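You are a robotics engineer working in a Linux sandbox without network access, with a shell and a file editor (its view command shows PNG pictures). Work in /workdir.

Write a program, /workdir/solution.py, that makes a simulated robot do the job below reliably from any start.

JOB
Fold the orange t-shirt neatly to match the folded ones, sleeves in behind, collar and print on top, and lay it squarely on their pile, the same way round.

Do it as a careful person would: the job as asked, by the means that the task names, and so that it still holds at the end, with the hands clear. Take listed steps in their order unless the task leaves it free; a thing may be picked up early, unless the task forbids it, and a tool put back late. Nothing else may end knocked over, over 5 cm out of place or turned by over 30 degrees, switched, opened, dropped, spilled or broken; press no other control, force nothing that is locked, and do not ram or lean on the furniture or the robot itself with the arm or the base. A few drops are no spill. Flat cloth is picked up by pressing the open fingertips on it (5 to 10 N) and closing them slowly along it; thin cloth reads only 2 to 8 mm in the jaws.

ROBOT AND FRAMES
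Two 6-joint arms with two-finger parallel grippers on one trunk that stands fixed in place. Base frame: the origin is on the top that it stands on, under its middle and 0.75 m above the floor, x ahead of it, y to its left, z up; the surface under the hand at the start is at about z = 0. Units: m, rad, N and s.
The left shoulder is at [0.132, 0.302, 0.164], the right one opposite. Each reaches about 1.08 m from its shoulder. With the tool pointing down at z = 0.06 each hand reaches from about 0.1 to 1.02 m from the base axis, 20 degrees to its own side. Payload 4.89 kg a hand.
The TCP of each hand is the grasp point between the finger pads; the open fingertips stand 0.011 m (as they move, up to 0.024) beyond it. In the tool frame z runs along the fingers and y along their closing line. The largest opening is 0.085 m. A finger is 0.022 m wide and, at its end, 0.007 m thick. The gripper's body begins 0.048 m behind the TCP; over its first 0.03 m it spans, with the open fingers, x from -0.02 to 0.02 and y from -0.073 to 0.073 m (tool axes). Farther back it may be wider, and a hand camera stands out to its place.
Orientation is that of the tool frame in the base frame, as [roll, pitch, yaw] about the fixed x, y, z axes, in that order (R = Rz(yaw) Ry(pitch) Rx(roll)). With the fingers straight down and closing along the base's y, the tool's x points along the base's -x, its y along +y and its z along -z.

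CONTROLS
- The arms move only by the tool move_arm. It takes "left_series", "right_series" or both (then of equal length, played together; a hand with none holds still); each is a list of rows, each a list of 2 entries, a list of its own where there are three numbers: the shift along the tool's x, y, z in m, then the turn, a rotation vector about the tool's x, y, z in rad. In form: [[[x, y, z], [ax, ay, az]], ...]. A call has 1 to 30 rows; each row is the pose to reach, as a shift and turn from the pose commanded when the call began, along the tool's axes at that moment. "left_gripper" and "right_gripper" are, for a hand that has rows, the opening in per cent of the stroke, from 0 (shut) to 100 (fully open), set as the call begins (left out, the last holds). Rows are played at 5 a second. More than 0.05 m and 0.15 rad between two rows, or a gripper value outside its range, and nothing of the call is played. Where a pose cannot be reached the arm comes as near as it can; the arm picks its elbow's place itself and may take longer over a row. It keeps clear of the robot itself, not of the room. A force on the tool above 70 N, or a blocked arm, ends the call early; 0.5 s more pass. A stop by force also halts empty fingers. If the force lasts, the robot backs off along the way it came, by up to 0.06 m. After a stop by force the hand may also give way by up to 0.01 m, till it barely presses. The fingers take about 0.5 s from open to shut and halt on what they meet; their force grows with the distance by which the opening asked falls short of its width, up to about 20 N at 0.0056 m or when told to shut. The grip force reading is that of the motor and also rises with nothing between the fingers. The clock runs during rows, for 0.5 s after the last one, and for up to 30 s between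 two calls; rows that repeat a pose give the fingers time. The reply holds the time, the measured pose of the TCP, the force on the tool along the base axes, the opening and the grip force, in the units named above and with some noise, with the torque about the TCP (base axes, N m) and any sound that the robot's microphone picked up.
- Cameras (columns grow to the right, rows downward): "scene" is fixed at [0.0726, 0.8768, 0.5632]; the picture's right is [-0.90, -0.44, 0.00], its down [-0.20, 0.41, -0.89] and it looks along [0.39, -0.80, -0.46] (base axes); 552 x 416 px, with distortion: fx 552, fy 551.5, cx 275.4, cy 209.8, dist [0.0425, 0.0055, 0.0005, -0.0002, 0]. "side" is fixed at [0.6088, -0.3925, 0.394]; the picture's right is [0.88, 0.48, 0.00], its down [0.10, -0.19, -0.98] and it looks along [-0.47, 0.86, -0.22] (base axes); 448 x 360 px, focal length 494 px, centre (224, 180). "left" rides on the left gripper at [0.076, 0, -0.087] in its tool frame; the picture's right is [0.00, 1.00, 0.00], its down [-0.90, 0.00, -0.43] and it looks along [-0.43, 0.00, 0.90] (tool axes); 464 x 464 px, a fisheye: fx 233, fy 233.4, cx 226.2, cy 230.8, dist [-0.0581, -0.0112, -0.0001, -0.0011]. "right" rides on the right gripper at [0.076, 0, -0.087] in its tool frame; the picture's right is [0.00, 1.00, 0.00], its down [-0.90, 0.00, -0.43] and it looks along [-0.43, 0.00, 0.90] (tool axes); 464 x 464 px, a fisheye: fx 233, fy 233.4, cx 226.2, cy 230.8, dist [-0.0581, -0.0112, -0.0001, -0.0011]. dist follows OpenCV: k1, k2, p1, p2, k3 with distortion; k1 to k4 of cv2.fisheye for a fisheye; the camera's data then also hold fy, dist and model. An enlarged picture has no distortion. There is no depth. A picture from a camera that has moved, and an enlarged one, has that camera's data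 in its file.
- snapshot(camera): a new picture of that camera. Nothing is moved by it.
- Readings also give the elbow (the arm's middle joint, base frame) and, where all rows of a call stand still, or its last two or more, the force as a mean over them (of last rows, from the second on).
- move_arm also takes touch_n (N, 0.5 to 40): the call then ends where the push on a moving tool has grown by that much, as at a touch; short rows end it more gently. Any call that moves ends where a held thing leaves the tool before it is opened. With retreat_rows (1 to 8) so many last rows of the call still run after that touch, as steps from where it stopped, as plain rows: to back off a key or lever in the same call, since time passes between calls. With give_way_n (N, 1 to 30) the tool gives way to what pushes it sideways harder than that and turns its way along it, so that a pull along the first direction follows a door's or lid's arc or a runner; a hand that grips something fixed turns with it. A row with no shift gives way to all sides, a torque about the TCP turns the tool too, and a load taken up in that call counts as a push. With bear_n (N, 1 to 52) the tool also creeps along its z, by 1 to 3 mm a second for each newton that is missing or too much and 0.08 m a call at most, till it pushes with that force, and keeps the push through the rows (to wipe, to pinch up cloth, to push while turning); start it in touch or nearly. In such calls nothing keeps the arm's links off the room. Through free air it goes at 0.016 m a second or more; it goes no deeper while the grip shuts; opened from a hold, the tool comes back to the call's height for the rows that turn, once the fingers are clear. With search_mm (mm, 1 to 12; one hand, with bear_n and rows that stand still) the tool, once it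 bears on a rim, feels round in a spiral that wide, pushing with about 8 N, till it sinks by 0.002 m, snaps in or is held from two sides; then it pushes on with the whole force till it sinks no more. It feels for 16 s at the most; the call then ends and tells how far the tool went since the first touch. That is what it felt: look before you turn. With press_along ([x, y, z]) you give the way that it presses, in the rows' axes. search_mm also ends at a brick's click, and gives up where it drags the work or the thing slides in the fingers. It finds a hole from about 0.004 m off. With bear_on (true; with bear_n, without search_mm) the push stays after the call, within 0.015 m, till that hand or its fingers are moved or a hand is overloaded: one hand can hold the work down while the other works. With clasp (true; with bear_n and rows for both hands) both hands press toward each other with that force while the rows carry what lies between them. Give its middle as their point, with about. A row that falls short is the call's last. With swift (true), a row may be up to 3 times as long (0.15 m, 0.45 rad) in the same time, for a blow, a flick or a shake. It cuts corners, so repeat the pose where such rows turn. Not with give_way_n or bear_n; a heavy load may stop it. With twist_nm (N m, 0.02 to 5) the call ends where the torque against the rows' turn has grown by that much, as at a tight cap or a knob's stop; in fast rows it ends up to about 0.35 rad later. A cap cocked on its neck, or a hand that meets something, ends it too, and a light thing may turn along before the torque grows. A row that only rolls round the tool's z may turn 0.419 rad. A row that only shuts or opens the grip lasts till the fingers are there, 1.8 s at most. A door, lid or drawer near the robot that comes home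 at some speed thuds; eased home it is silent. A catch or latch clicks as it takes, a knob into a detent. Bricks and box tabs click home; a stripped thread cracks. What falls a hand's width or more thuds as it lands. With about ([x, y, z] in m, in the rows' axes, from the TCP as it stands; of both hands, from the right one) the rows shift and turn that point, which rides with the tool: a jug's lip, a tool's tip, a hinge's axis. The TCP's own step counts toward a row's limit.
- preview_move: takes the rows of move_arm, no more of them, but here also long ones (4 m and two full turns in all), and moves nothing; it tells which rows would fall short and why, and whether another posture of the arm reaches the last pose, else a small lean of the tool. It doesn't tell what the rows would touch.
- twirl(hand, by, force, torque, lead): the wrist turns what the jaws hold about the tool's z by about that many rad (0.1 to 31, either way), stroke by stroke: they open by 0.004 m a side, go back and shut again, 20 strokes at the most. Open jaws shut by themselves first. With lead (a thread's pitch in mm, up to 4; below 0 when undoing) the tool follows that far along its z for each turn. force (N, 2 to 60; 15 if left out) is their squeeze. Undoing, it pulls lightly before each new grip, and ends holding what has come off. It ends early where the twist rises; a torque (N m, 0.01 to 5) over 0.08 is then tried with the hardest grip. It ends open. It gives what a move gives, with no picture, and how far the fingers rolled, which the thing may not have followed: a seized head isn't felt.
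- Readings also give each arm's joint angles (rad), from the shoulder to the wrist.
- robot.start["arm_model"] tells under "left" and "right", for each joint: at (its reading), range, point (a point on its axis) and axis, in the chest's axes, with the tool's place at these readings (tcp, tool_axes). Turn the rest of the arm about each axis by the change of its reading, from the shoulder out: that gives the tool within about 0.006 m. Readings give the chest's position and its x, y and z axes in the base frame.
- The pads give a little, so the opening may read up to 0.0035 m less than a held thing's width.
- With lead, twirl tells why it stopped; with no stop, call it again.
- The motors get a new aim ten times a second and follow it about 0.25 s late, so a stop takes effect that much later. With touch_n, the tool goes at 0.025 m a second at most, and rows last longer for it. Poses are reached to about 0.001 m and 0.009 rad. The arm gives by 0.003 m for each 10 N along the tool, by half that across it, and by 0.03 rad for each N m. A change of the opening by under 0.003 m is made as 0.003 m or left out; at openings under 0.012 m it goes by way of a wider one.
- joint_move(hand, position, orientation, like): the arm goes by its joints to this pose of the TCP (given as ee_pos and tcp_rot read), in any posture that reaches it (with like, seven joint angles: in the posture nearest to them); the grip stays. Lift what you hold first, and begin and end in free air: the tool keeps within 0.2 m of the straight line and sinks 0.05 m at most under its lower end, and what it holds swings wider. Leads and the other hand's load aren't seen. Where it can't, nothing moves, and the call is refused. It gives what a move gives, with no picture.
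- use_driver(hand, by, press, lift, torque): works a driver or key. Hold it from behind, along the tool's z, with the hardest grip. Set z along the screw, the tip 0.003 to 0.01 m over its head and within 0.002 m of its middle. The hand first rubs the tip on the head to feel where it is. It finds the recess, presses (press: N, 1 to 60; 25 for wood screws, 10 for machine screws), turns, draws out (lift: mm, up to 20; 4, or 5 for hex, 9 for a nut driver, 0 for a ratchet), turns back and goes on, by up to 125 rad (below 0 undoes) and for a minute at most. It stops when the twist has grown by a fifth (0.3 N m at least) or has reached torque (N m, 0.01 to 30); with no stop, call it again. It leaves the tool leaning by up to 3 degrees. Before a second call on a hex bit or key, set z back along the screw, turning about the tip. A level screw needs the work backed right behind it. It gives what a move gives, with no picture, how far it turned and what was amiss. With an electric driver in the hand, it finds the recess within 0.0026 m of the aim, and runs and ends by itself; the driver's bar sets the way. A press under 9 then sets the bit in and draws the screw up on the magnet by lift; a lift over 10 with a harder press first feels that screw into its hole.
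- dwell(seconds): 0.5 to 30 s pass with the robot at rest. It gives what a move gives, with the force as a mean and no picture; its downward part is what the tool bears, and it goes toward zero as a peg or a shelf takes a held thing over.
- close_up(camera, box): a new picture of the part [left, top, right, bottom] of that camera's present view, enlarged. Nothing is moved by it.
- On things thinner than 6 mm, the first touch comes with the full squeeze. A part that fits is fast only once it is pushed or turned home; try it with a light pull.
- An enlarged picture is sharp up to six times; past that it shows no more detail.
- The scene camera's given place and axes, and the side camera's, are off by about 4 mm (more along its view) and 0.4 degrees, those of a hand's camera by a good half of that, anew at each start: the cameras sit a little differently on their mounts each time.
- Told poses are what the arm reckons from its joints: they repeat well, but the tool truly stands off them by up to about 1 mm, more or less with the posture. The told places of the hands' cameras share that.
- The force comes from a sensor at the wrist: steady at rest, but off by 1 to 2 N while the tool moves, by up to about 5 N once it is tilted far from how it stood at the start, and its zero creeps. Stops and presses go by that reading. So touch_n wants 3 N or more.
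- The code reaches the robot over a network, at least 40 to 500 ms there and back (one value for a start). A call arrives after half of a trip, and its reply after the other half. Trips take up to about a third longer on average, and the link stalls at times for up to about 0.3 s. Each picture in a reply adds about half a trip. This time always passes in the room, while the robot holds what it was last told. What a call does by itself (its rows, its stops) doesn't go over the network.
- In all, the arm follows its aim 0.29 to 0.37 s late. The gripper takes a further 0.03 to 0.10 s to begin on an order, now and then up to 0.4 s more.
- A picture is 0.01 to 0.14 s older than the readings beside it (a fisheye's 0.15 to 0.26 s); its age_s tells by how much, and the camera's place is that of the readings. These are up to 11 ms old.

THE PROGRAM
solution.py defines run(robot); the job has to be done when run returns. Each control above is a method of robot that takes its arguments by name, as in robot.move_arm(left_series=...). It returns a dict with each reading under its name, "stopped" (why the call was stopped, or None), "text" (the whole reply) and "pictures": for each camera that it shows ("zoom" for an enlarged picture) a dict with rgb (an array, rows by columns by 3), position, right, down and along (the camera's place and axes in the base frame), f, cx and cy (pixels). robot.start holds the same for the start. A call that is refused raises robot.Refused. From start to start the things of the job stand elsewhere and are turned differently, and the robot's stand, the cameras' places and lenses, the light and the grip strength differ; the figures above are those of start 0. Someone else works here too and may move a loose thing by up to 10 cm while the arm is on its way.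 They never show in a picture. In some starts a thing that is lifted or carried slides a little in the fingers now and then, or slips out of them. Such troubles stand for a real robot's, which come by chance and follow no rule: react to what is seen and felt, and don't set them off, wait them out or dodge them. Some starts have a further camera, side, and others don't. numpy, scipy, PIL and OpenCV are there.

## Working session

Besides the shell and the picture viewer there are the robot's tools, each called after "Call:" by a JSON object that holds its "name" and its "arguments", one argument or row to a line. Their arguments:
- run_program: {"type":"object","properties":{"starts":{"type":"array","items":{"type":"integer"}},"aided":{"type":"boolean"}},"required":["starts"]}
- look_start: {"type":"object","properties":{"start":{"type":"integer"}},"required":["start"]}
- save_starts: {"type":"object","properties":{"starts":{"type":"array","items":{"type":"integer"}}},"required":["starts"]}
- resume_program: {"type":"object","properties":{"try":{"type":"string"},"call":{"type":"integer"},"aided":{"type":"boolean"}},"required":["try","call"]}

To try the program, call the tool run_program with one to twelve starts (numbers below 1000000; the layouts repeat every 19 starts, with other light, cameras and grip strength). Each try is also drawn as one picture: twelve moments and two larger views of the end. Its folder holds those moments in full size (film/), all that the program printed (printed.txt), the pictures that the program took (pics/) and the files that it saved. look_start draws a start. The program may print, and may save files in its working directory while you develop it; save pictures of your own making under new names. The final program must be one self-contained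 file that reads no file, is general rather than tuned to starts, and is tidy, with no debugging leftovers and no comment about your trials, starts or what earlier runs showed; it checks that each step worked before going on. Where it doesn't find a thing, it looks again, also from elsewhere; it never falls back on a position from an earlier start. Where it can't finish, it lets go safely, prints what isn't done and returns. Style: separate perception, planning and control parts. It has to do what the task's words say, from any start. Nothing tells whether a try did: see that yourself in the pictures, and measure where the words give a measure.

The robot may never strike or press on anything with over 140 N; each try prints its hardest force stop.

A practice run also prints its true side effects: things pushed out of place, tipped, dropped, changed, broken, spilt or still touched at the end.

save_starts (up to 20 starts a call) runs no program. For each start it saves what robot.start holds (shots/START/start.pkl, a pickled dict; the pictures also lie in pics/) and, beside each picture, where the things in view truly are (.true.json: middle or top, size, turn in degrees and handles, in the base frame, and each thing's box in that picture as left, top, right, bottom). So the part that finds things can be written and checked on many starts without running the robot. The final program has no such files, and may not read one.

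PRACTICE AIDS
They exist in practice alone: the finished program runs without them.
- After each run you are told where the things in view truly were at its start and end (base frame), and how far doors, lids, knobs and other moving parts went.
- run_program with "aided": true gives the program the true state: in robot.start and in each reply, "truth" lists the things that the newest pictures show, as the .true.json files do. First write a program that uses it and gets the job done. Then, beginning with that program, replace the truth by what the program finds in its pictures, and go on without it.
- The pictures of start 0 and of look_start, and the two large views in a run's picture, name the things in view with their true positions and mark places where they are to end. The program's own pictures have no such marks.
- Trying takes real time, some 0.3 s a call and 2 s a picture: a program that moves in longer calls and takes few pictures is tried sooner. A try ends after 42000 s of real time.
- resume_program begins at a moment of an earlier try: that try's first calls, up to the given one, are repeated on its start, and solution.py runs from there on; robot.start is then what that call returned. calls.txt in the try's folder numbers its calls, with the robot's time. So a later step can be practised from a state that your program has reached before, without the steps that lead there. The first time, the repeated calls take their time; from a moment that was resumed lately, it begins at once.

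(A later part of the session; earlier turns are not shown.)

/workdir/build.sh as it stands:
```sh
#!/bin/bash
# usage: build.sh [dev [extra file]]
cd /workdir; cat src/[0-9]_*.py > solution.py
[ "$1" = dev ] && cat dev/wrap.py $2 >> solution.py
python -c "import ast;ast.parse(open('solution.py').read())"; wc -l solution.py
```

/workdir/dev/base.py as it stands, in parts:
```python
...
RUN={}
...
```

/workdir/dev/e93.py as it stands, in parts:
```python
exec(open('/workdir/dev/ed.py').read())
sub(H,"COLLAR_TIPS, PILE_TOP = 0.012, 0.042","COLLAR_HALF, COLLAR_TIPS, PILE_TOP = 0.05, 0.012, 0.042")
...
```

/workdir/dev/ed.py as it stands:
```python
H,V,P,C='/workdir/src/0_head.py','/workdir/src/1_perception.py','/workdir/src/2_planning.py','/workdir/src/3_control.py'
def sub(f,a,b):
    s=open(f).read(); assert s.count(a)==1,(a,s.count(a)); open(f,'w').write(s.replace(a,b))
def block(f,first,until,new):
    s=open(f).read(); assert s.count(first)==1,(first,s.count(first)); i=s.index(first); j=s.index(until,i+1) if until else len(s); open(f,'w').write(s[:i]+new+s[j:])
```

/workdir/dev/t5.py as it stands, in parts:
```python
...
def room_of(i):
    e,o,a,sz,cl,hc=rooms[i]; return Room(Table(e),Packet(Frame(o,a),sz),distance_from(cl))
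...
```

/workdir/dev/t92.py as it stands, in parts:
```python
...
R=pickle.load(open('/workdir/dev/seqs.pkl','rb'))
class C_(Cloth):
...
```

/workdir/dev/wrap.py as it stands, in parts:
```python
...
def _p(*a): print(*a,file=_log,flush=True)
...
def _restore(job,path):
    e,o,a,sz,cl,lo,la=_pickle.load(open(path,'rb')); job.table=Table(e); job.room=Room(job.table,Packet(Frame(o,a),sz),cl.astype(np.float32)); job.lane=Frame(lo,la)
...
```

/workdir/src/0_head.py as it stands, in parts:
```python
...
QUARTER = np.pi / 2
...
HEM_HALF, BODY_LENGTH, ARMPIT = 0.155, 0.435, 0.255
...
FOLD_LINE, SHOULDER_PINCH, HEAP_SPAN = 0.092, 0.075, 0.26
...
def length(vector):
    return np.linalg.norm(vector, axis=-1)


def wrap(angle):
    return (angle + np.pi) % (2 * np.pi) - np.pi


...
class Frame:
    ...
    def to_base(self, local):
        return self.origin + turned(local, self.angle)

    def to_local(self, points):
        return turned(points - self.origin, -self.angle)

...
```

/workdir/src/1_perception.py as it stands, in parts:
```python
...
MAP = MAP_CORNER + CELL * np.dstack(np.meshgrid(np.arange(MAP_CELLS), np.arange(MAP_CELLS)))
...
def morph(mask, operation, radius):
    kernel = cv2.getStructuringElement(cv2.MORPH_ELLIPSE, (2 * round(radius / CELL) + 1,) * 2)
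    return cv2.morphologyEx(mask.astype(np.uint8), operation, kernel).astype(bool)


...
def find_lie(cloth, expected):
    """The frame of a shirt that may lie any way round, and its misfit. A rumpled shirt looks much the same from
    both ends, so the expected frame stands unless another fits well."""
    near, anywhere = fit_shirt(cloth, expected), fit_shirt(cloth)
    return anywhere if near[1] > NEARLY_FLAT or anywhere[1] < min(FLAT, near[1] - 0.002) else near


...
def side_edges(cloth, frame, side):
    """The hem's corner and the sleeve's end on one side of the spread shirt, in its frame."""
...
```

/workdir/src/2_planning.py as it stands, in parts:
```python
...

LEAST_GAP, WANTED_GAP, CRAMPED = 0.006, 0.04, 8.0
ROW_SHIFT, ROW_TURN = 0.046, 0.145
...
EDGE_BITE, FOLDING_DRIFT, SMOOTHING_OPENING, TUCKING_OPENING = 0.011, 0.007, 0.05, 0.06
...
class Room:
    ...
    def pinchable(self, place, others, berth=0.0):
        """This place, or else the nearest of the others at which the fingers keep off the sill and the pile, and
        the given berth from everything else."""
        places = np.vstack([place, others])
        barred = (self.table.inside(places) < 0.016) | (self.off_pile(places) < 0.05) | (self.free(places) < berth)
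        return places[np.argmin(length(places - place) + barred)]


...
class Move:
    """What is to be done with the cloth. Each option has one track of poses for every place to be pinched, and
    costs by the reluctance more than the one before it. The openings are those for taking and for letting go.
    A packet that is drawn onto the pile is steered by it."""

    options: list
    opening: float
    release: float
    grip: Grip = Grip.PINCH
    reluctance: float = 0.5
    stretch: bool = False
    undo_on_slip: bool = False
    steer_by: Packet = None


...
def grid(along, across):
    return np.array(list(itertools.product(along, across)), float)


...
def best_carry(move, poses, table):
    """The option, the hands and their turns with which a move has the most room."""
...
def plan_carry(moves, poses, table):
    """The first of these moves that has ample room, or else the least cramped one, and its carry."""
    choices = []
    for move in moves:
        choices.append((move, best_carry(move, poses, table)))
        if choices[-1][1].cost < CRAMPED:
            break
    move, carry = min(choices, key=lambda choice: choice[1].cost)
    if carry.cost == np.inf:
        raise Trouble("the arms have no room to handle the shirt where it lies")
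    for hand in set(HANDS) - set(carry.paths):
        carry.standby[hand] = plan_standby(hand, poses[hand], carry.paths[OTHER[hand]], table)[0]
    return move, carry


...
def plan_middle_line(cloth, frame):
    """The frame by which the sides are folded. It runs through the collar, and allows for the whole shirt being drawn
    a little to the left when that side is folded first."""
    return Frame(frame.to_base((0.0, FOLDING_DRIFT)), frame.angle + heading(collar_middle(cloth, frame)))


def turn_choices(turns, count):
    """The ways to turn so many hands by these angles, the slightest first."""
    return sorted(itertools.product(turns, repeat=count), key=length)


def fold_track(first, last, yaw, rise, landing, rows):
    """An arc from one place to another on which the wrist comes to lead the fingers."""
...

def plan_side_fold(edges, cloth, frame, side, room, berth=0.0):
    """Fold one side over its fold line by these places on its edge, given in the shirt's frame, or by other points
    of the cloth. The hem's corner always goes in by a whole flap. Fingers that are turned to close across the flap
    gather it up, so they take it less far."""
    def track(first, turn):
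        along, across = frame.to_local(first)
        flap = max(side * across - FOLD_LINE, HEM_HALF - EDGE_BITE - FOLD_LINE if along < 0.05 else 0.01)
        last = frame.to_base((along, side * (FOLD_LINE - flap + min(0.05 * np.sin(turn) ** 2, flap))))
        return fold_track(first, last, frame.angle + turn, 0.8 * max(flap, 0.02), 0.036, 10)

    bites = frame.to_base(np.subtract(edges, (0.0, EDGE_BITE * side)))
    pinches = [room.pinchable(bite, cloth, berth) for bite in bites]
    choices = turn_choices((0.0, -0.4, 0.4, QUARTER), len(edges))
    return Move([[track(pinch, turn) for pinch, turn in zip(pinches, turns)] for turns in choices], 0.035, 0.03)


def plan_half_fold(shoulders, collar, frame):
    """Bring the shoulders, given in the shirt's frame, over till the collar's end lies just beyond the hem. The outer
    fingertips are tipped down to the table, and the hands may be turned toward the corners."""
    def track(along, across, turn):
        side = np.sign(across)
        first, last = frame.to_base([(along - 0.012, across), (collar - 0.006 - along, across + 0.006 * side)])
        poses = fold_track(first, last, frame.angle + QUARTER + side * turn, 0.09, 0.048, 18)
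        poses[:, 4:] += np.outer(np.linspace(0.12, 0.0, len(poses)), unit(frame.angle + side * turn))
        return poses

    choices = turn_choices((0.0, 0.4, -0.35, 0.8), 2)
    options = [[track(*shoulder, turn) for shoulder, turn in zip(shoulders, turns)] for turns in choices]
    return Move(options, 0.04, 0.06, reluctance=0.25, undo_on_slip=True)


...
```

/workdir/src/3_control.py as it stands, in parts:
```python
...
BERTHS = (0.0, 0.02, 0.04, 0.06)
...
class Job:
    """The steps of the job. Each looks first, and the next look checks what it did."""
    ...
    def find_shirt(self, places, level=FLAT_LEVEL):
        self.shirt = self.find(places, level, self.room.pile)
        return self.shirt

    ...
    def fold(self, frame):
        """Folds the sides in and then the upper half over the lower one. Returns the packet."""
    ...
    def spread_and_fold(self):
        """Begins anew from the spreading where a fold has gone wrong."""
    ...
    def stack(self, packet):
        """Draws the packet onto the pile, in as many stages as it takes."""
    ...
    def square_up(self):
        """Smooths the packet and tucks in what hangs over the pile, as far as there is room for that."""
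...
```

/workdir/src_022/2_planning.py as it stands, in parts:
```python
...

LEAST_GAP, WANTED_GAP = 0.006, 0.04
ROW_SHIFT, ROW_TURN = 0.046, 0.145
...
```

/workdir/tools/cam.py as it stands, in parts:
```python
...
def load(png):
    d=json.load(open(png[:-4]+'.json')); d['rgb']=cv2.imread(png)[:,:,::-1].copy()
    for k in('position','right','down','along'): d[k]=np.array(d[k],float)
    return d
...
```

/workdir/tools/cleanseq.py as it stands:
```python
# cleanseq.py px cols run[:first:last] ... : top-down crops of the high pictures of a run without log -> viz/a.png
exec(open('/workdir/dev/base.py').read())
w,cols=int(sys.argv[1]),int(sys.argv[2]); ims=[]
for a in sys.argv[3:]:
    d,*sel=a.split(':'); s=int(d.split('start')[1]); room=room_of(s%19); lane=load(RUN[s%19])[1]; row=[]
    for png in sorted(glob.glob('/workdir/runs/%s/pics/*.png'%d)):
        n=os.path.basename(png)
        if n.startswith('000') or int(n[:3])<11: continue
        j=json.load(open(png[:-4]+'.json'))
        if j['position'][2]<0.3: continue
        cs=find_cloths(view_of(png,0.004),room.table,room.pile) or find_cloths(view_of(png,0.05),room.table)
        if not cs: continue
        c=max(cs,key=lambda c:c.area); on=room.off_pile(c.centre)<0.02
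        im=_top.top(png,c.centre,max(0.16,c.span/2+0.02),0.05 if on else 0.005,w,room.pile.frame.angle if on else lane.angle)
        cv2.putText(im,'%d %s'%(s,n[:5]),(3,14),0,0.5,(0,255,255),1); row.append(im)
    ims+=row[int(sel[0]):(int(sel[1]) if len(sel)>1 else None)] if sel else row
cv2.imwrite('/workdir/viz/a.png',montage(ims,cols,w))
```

View /workdir/viz/a.png

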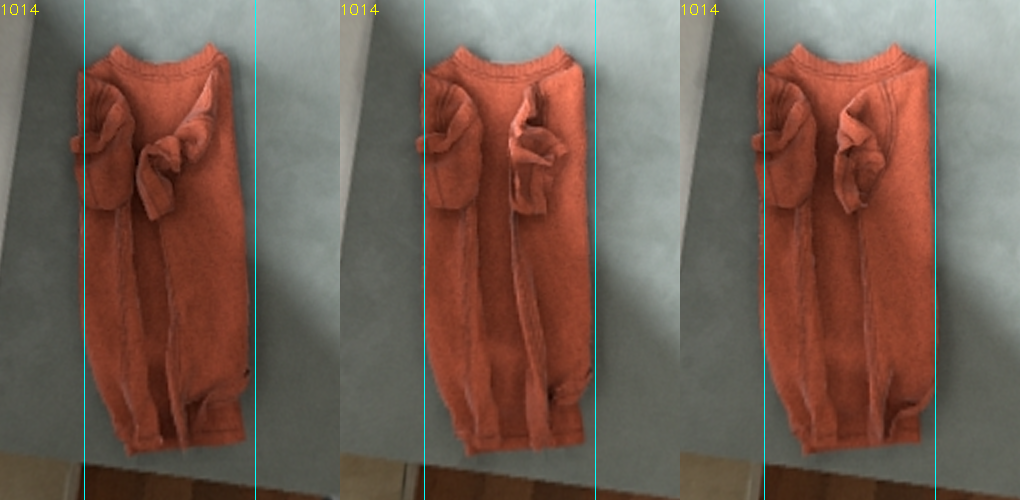

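```bash
cd /workdir; export OMP_NUM_THREADS=1 OPENBLAS_NUM_THREADS=1; cat > dev/t99.py <<'EOF'
exec(open('/workdir/dev/t92.py').read().split("if __name__")[0])
from multiprocessing import Pool
def job(d):
    seq=R[d]
    s=int(d.split('start')[1]); lane=load(RUN[s%19])[1]; room=room_of(s%19); A=np.array([c['area'] for c in seq])
    k=np.flatnonzero(A>0.122)[-1]; cs=[C_(seq[k]),C_(seq[k+1])]
    for c in cs: c.inner=MAP[morph(c.mask,cv2.MORPH_ERODE,0.008)]
    f=plan_middle_line(cs[0],find_lie(cs[0],lane)[0]); out='%5d L%-2d'%(s,s%19)
    for side,c in ((1,cs[0]),(-1,cs[1])):
        edges=side_edges(c,f,side); out+=' |'
        for b in BERTHS:
            carry=best_carry(plan_side_fold(edges,c.inner,f,side,room,b),poses,room.table)
            p=max(carry.paths.values(),key=lambda p:f.to_local(p[1,:2])[0])
            out+=' %4.1f(y%3.0f t%3.0f l%.1f)'%(carry.cost,1000*side*f.to_local(p[1,:2])[1],np.degrees(wrap(2*(p[1,3]-f.angle))/2),length(p[1,4:]))
            if carry.cost<1.5 or side==1: break
    return out
with Pool(3) as p:
    for l in sorted(p.map(job,[d for d in R if R[d]]),key=lambda l:int(l[7:9])): print(l)
EOF
time python dev/t99.py
```

```text
  342 L0  |  0.1(y170 t  0 l0.0) |  0.3(y221 t  0 l0.1)
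 1007 L0  |  0.1(y187 t  0 l0.0) |  0.5(y214 t  0 l0.2)
 1008 L1  |  1.0(y155 t  0 l0.2) |  1.7(y238 t  0 l0.2)  1.7(y238 t  0 l0.2)  1.7(y238 t  0 l0.2)  1.7(y238 t  0 l0.2)
  344 L2  |  0.3(y196 t  0 l0.1) |  0.5(y185 t  0 l0.2)
 1009 L2  |  0.4(y166 t  0 l0.1) |  0.4(y198 t  0 l0.1)
  345 L3  |  2.0(y174 t-23 l0.3) |  0.9(y217 t  0 l0.1)
 1010 L3  |  1.8(y169 t  0 l0.3) |  1.4(y230 t  0 l0.1)
 1011 L4  |  1.7(y175 t  0 l0.3) |  1.6(y221 t  0 l0.3)  1.6(y221 t  0 l0.3)  1.6(y221 t  0 l0.3)  1.6(y221 t  0 l0.3)
 1012 L5  |  0.1(y177 t  0 l0.0) |  0.3(y222 t  0 l0.1)
 1013 L6  |  0.4(y176 t  0 l0.1) |  1.0(y203 t  0 l0.3)
  349 L7  |  0.7(y173 t  0 l0.1) |  1.7(y177 t  0 l0.4)  1.7(y177 t  0 l0.4)  1.7(y177 t  0 l0.4)  1.2(y173 t  0 l0.3)
 1014 L7  |  1.0(y140 t  0 l0.2) |  inf(y224 t  0 l0.5)  5.4(y204 t-23 l0.5)  2.5(y192 t  0 l0.3)  1.0(y176 t  0 l0.1)
  350 L8  |  0.6(y156 t  0 l0.1) |  0.7(y214 t  0 l0.1)
 1015 L8  |  0.6(y173 t  0 l0.1) |  0.2(y186 t  0 l0.0)
 1016 L9  |  0.3(y176 t  0 l0.1) |  1.0(y201 t  0 l0.3)
 1017 L10 |  0.5(y169 t  0 l0.1) |  0.5(y199 t  0 l0.1)
  353 L11 |  0.5(y184 t  0 l0.1) |  1.1(y227 t  0 l0.3)
 1018 L11 |  0.6(y172 t  0 l0.1) |  1.2(y222 t  0 l0.3)
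  354 L12 |  0.1(y167 t  0 l0.0) |  0.1(y196 t  0 l0.0)
 1000 L12 |  0.1(y171 t  0 l0.0) |  0.1(y212 t  0 l0.0)
 1019 L12 |  0.1(y179 t  0 l0.0) |  0.1(y205 t  0 l0.0)
  355 L13 |  0.1(y184 t  0 l0.0) |  0.1(y149 t  0 l0.0)
 1001 L13 |  0.1(y185 t  0 l0.0) |  0.1(y204 t  0 l0.0)
 1020 L13 |  0.1(y180 t  0 l0.0) |  0.1(y200 t  0 l0.0)
  356 L14 |  1.0(y169 t  0 l0.2) |  0.9(y215 t  0 l0.2)
 1002 L14 |  0.3(y180 t  0 l0.1) |  0.1(y174 t  0 l0.0)
 1021 L14 |  0.6(y175 t  0 l0.1) |  1.3(y240 t  0 l0.3)
  357 L15 |  2.0(y175 t-23 l0.3) |  1.0(y220 t  0 l0.1)
 1003 L15 |  1.8(y171 t  0 l0.3) |  0.5(y175 t  0 l0.1)
 1022 L15 |  1.3(y173 t  0 l0.2) |  1.2(y204 t  0 l0.2)
  358 L16 |  0.1(y127 t  0 l0.0) |  0.1(y179 t  0 l0.0)
 1004 L16 |  0.1(y176 t  0 l0.0) |  0.1(y189 t  0 l0.0)
 1023 L16 |  0.1(y178 t  0 l0.0) |  0.9(y228 t  0 l0.0)
  359 L17 |  1.0(y186 t  0 l0.2) |  1.2(y220 t  0 l0.2)
 1005 L17 |  0.3(y173 t  0 l0.1) |  1.1(y143 t  0 l0.3)
 1006 L18 |  0.5(y179 t  0 l0.1) |  1.3(y235 t  0 l0.3)
real	0m32.254s
user	0m51.449s
sys	0m6.743s
```

```bash
cd /workdir; cat > dev/e100.py <<'EOF'
exec(open('/workdir/dev/ed.py').read())
sub(P,"""    costs by the reluctance more than the one before it. The openings are those for taking and for letting go.
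    A packet that is drawn onto the pile is steered by it.\"\"\"""","""    costs by the reluctance more than the one before it. Beyond its cost limit, the move counts as cramped. The
    openings are those for taking and for letting go. A packet that is drawn onto the pile is steered by it.\"\"\"""")
sub(P,"""    reluctance: float = 0.5
""","""    reluctance: float = 0.5
    cost_limit: float = 8.0
""")
sub(P,"LEAST_GAP, WANTED_GAP, CRAMPED = 0.006, 0.04, 8.0","LEAST_GAP, WANTED_GAP = 0.006, 0.04")
sub(P,"if choices[-1][1].cost < CRAMPED:","if choices[-1][1].cost < move.cost_limit:")
block(P,"def plan_side_fold(","def plan_half_fold(",'''def tucked_allowance(along, across):
    """How much farther an edge of the shirt has to go in. The cuff of a sleeve that lies doubled back would
    otherwise reach the fold."""
    return np.interp(abs(across), (0.13, 0.15, 0.165, 0.185), (0.0, 0.02, 0.02, 0.0)) if along > ARMPIT else 0.0


def plan_side_fold(edges, cloth, frame, side, room, berth=0.0):
    """Fold one side over its fold line by these places on its edge, given in the shirt's frame, or by other points
    of the cloth. The hem's corner always goes in by a whole flap. Fingers that are turned to close across the flap
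    gather it up, so they take it less far."""
    def track(edge, first, turn):
        along, across = frame.to_local(first)
        flap = max(side * across - FOLD_LINE, HEM_HALF - EDGE_BITE - FOLD_LINE if along < 0.05 else 0.01)
        inward = flap + tucked_allowance(*edge) - min(0.05 * np.sin(turn) ** 2, flap)
        last = frame.to_base((along, side * (FOLD_LINE - inward)))
        return fold_track(first, last, frame.angle + turn, 0.8 * max(flap, 0.02), 0.036, 10)

    bites = frame.to_base(np.subtract(edges, (0.0, EDGE_BITE * side)))
    pinches = [room.pinchable(bite, cloth, berth) for bite in bites]
    choices = turn_choices((0.0, -0.4, 0.4, QUARTER), len(edges))
    return Move([list(map(track, edges, pinches, turns)) for turns in choices], 0.035, 0.03, cost_limit=3.0)


''')
EOF
python dev/e100.py; grep -n CRAMPED src/*; cat > dev/x101.py <<'EOF'
import glob as _glob
def _layout_room():
    s=int(_os.getcwd().split('start')[-1].split('_')[0].split('/')[0])%19
    return [p for p in sorted(_glob.glob('/workdir/runs/0*_start*/room.pkl')) if int(p.split('start')[1].split('/')[0].split('_')[0])%19==s and '018'<=p.split('/')[-2][:3]<'046'][-1]
def _resume(robot):
    job=Job(robot); _restore(job,_layout_room()); lane=job.lane
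    job.find_shirt(lane.to_base([*grid((-0.02, 0.15, 0.32), (-0.23, 0.23)), (0.46, -0.15), (0.46, 0.15)]))
    job.stack(job.spread_and_fold()); job.square_up()
EOF
./build.sh dev dev/x101.py
```

```text
1750 solution.py
```

Call:
{"name": "resume_program", "arguments": {
  "try": "047_start1014",
  "call": 42
}}

```text
start 1014: the program ran to its end; ended at 288 s after 62 calls; force stops 0; side effects: none; picture: runs/054_start1014/film.png
truly, at the start (base frame, m): orange t-shirt middle [0.245, 0.155, 0.034], its own corners (two of the hem, then the upper outer ends) [[0.301, 0.099, 0.001], [0.245, 0.144, 0.001], [0.28, 0.259, 0.001], [0.235, 0.075, 0.001]], the middle of its top edge [0.198, 0.224, 0.01], 18% lying open
truly, at the end (base frame, m): orange t-shirt middle [-0.292, -0.053, 0.054], its own corners (two of the hem, then the upper outer ends) [[-0.191, -0.044, 0.058], [-0.194, -0.12, 0.052], [-0.314, -0.113, 0.051], [-0.318, 0.006, 0.051]], the middle of its top edge [-0.202, -0.081, 0.047], 26% lying open; folded orange t-shirt middle [-0.286, -0.051, 0.031], turned -102.0 degrees; folded orange t-shirt middle [-0.282, -0.053, 0.01], turned -104.0 degrees; red plug middle [-0.374, -0.32, 0.007], turned 45.0 degrees; red plug middle [-0.404, -0.35, 0.007], turned 45.0 degrees
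truly, parts that move: synthesizer tune knob turns from 0 (shut) to 270 (open) degrees: 135 at the start, 135 to 135 on the way, 135 at the end
1411 s real, t=287
```

Call:
{"name": "resume_program", "arguments": {
  "try": "046_start1005",
  "call": 48
}}

```text
start 1005: the program ran to its end; ended at 289 s after 62 calls; force stops 0; side effects: none; picture: runs/055_start1005/film.png
truly, at the start (base frame, m): orange t-shirt middle [0.318, 0.128, 0.034], its own corners (two of the hem, then the upper outer ends) [[0.391, 0.096, 0.001], [0.323, 0.118, 0.001], [0.313, 0.237, 0.001], [0.338, 0.049, 0.001]], the middle of its top edge [0.25, 0.175, 0.01], 18% lying open; window handle middle [0.343, -0.405, 0.377], turned to 0.0 degrees (shut 0.0, open 90.0)
truly, at the end (base frame, m): orange t-shirt middle [-0.273, -0.049, 0.054], its own corners (two of the hem, then the upper outer ends) [[-0.18, -0.081, 0.054], [-0.204, -0.118, 0.052], [-0.278, -0.098, 0.05], [-0.212, -0.012, 0.062]], the middle of its top edge [-0.176, -0.086, 0.054], 26% lying open; folded orange t-shirt middle [-0.269, -0.053, 0.031], turned -117.0 degrees; folded orange t-shirt middle [-0.26, -0.054, 0.01], turned -118.0 degrees; red plug middle [-0.374, -0.32, 0.007], turned 45.0 degrees; red plug middle [-0.404, -0.35, 0.007], turned 45.0 degrees
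truly, parts that move: window handle turns from 0 (shut) to 90 (open) degrees: 0 at the start, 0 to 0 on the way, 0 at the end
1429 s real, t=289
```

```bash
cd /workdir; export OMP_NUM_THREADS=1 OPENBLAS_NUM_THREADS=1; ./build.sh; for d in $(ls -d runs/* | tail -2); do echo $d; grep -E "STEP|CARRY|PACKET|OVER|STOP|TROUBLE|ONPILE" $d/log.txt | cut -c1-150; done; sed -i 's/RUN\[s%19\]/RUN[s%19]/' tools/cleanseq.py; python tools/cleanseq.py 300 6 $(ls runs | tail -2)
```

```text
1638 solution.py
runs/054_start1014
STEP plan_side_fold after #2 t=139
CARRY cost 1.0 gap 0.021 cpu 0.4 l [0.532, 0.069] yaw 54 lean [0.0, 0.0] r [0.369, -0.22] yaw 54 lean [-0.12, -0.16]
STEP plan_side_fold after #12 t=157
CARRY cost 2.4 gap 0.016 cpu 10.8 l [0.336, 0.2] yaw 54 lean [0.0, 0.0] r [0.124, 0.012] yaw 54 lean [0.17, 0.24]
STEP plan_half_fold after #22 t=185
CARRY cost 2.7 gap 0.020 cpu 6.1 r [0.275, -0.239] yaw 144 lean [0.09, -0.21] l [0.147, -0.144] yaw -59 lean [-0.21, 0.11]
PACKET ([0.387, 0.061], 53.2, [0.205, 0.179])
PACKET ([-0.29, -0.046], -11.4, [0.21, 0.177])
STEP plan_tow after #33 t=219
CARRY cost 0.7 gap 0.026 cpu 0.6 r [0.33, -0.014] yaw 143 lean [0.0, 0.0]
ONPILE [0.005, -0.006]
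STEP plan_smoothing after #46 t=250
CARRY cost 1.2 gap 0.021 cpu 0.1 r [-0.368, -0.03] yaw -11 lean [0.0, 0.0]
OVER 0.022 side 3 at [0.079, -0.111]
STEP plan_tuck after #58 t=276
CARRY cost 0.0 gap 0.076 cpu 0.2 r [-0.254, -0.197] yaw 79 lean [0.0, 0.0]
OVER 0.016 side 3 at [0.08, -0.104]
runs/055_start1005
STEP plan_side_fold after #4 t=147
CARRY cost 0.3 gap 0.026 cpu 0.4 l [0.528, 0.058] yaw 44 lean [0.0, 0.0] r [0.331, -0.204] yaw 44 lean [-0.07, -0.07]
STEP plan_side_fold after #16 t=169
CARRY cost 1.1 gap 0.026 cpu 1.0 l [0.359, 0.24] yaw 44 lean [0.0, 0.0] r [0.122, 0.039] yaw 201 lean [0.09, 0.04]
STEP plan_half_fold after #25 t=186
CARRY cost 4.1 gap 0.016 cpu 14.6 r [0.207, -0.17] yaw 155 lean [0.13, -0.19] l [0.107, -0.062] yaw -28 lean [0.21, -0.25]
PACKET ([0.38, 0.092], 43.8, [0.207, 0.177])
PACKET ([-0.274, -0.049], -25.8, [0.207, 0.174])
STEP plan_tow after #36 t=229
CARRY cost 3.1 gap 0.024 cpu 0.7 r [0.311, 0.026] yaw 134 lean [0.0, 0.0]
ONPILE [0.004, -0.003]
STEP plan_smoothing after #50 t=263
CARRY cost 1.7 gap 0.022 cpu 0.1 r [-0.348, -0.013] yaw -26 lean [-0.09, 0.04]
OVER 0.008 side 1 at [0.074, 0.095]
```

View /workdir/viz/a.png

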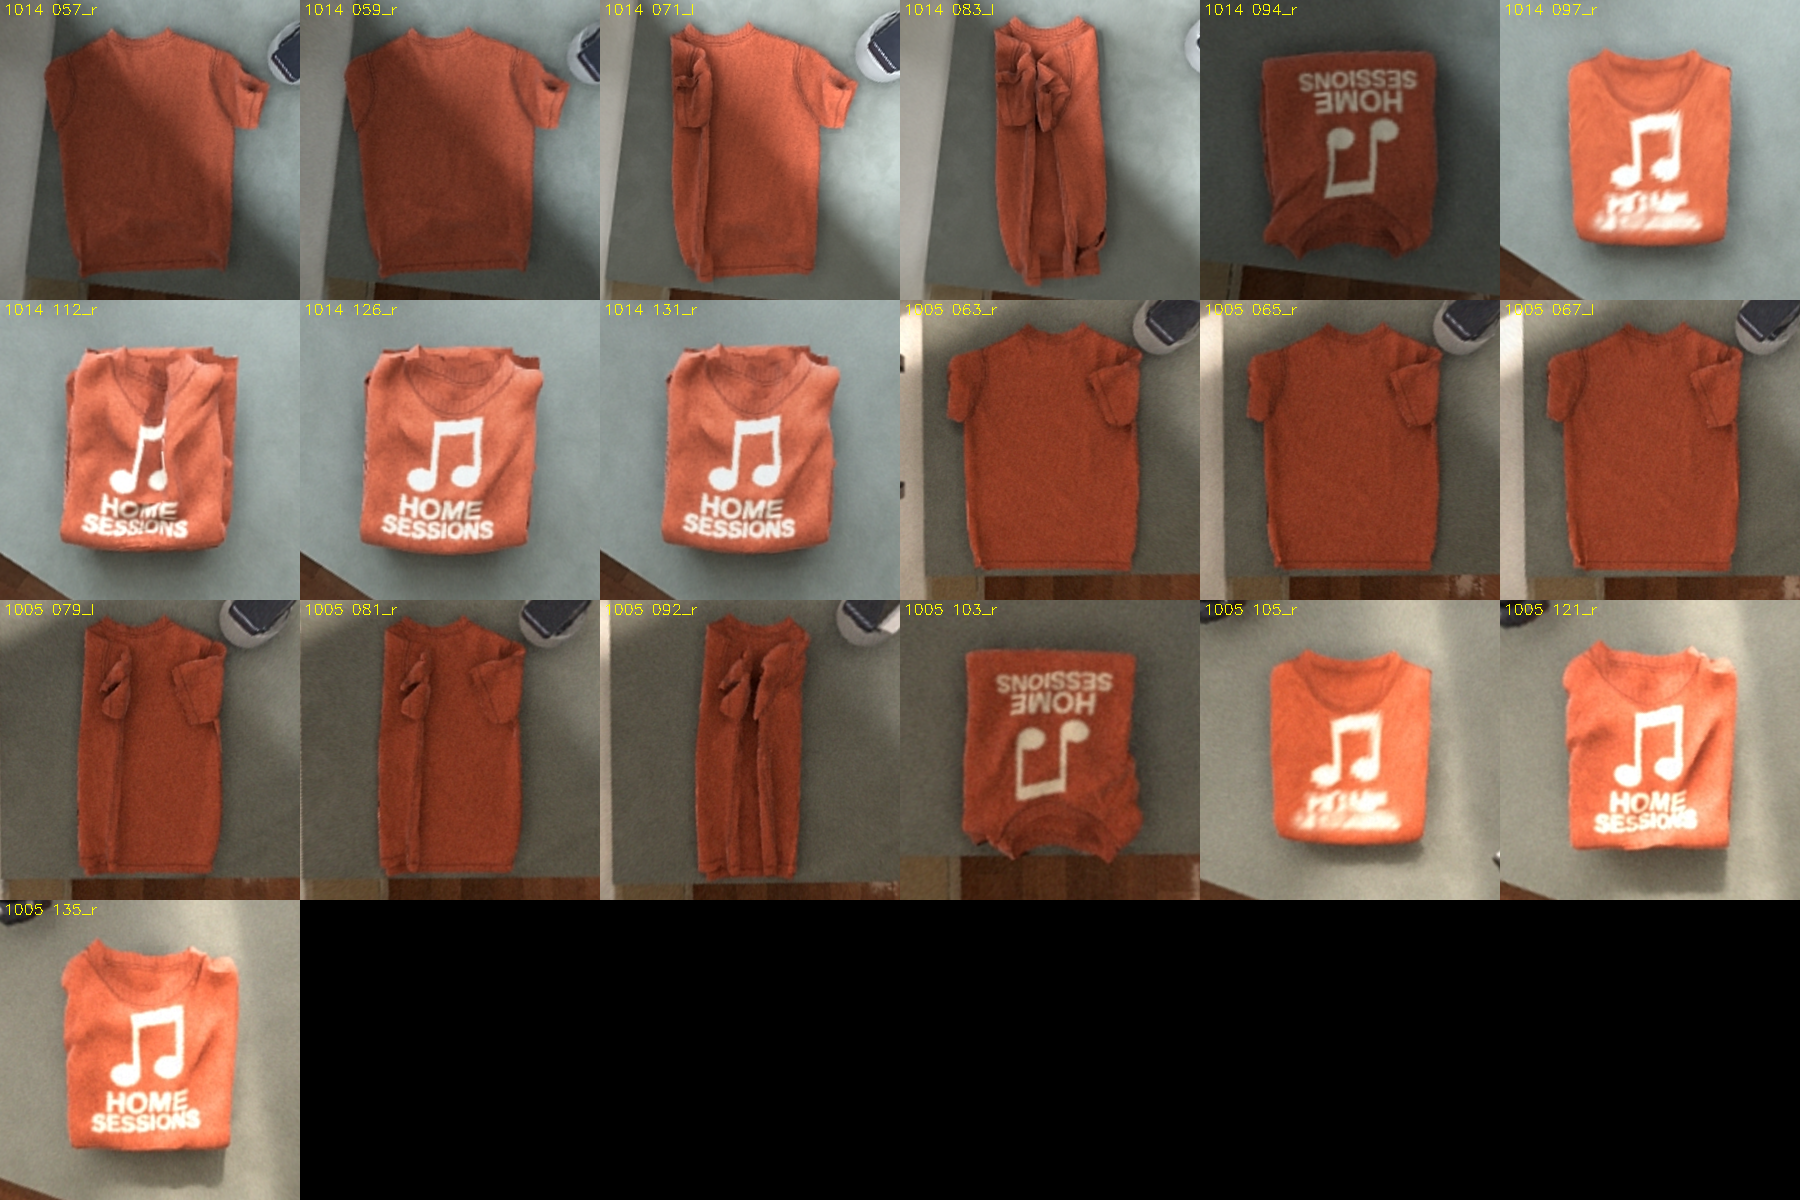

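```bash
cd /workdir; ./build.sh; awk 'length>120' solution.py; grep -c "_p(" solution.py; diff solution.py dev/solution_v2.py | head -60; cp solution.py dev/solution_v3.py; df -h /workdir | tail -1
```

```text
1638 solution.py
0
597c597
< LEAST_GAP, WANTED_GAP = 0.006, 0.04
---
> LEAST_GAP, WANTED_GAP, CRAMPED = 0.006, 0.04, 8.0
646,647c646,647
<     costs by the reluctance more than the one before it. Beyond its cost limit, the move counts as cramped. The
<     openings are those for taking and for letting go. A packet that is drawn onto the pile is steered by it."""
---
>     costs by the reluctance more than the one before it. The openings are those for taking and for letting go.
>     A packet that is drawn onto the pile is steered by it."""
654d653
<     cost_limit: float = 8.0
922c921
<         if choices[-1][1].cost < move.cost_limit:
---
>         if choices[-1][1].cost < CRAMPED:
1063,1068d1061
< def tucked_allowance(along, across):
<     """How much farther an edge of the shirt has to go in. The cuff of a sleeve that lies doubled back would
<     otherwise reach the fold."""
<     return np.interp(abs(across), (0.13, 0.15, 0.165, 0.185), (0.0, 0.02, 0.02, 0.0)) if along > ARMPIT else 0.0
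< 
< 
1073c1066
<     def track(edge, first, turn):
---
>     def track(first, turn):
1076,1077c1069
<         inward = flap + tucked_allowance(*edge) - min(0.05 * np.sin(turn) ** 2, flap)
<         last = frame.to_base((along, side * (FOLD_LINE - inward)))
---
>         last = frame.to_base((along, side * (FOLD_LINE - flap + min(0.05 * np.sin(turn) ** 2, flap))))
1083c1075
<     return Move([list(map(track, edges, pinches, turns)) for turns in choices], 0.035, 0.03, cost_limit=3.0)
---
>     return Move([[track(pinch, turn) for pinch, turn in zip(pinches, turns)] for turns in choices], 0.035, 0.03)
/dev/vda        252G  2.9G   79G   4% /
```

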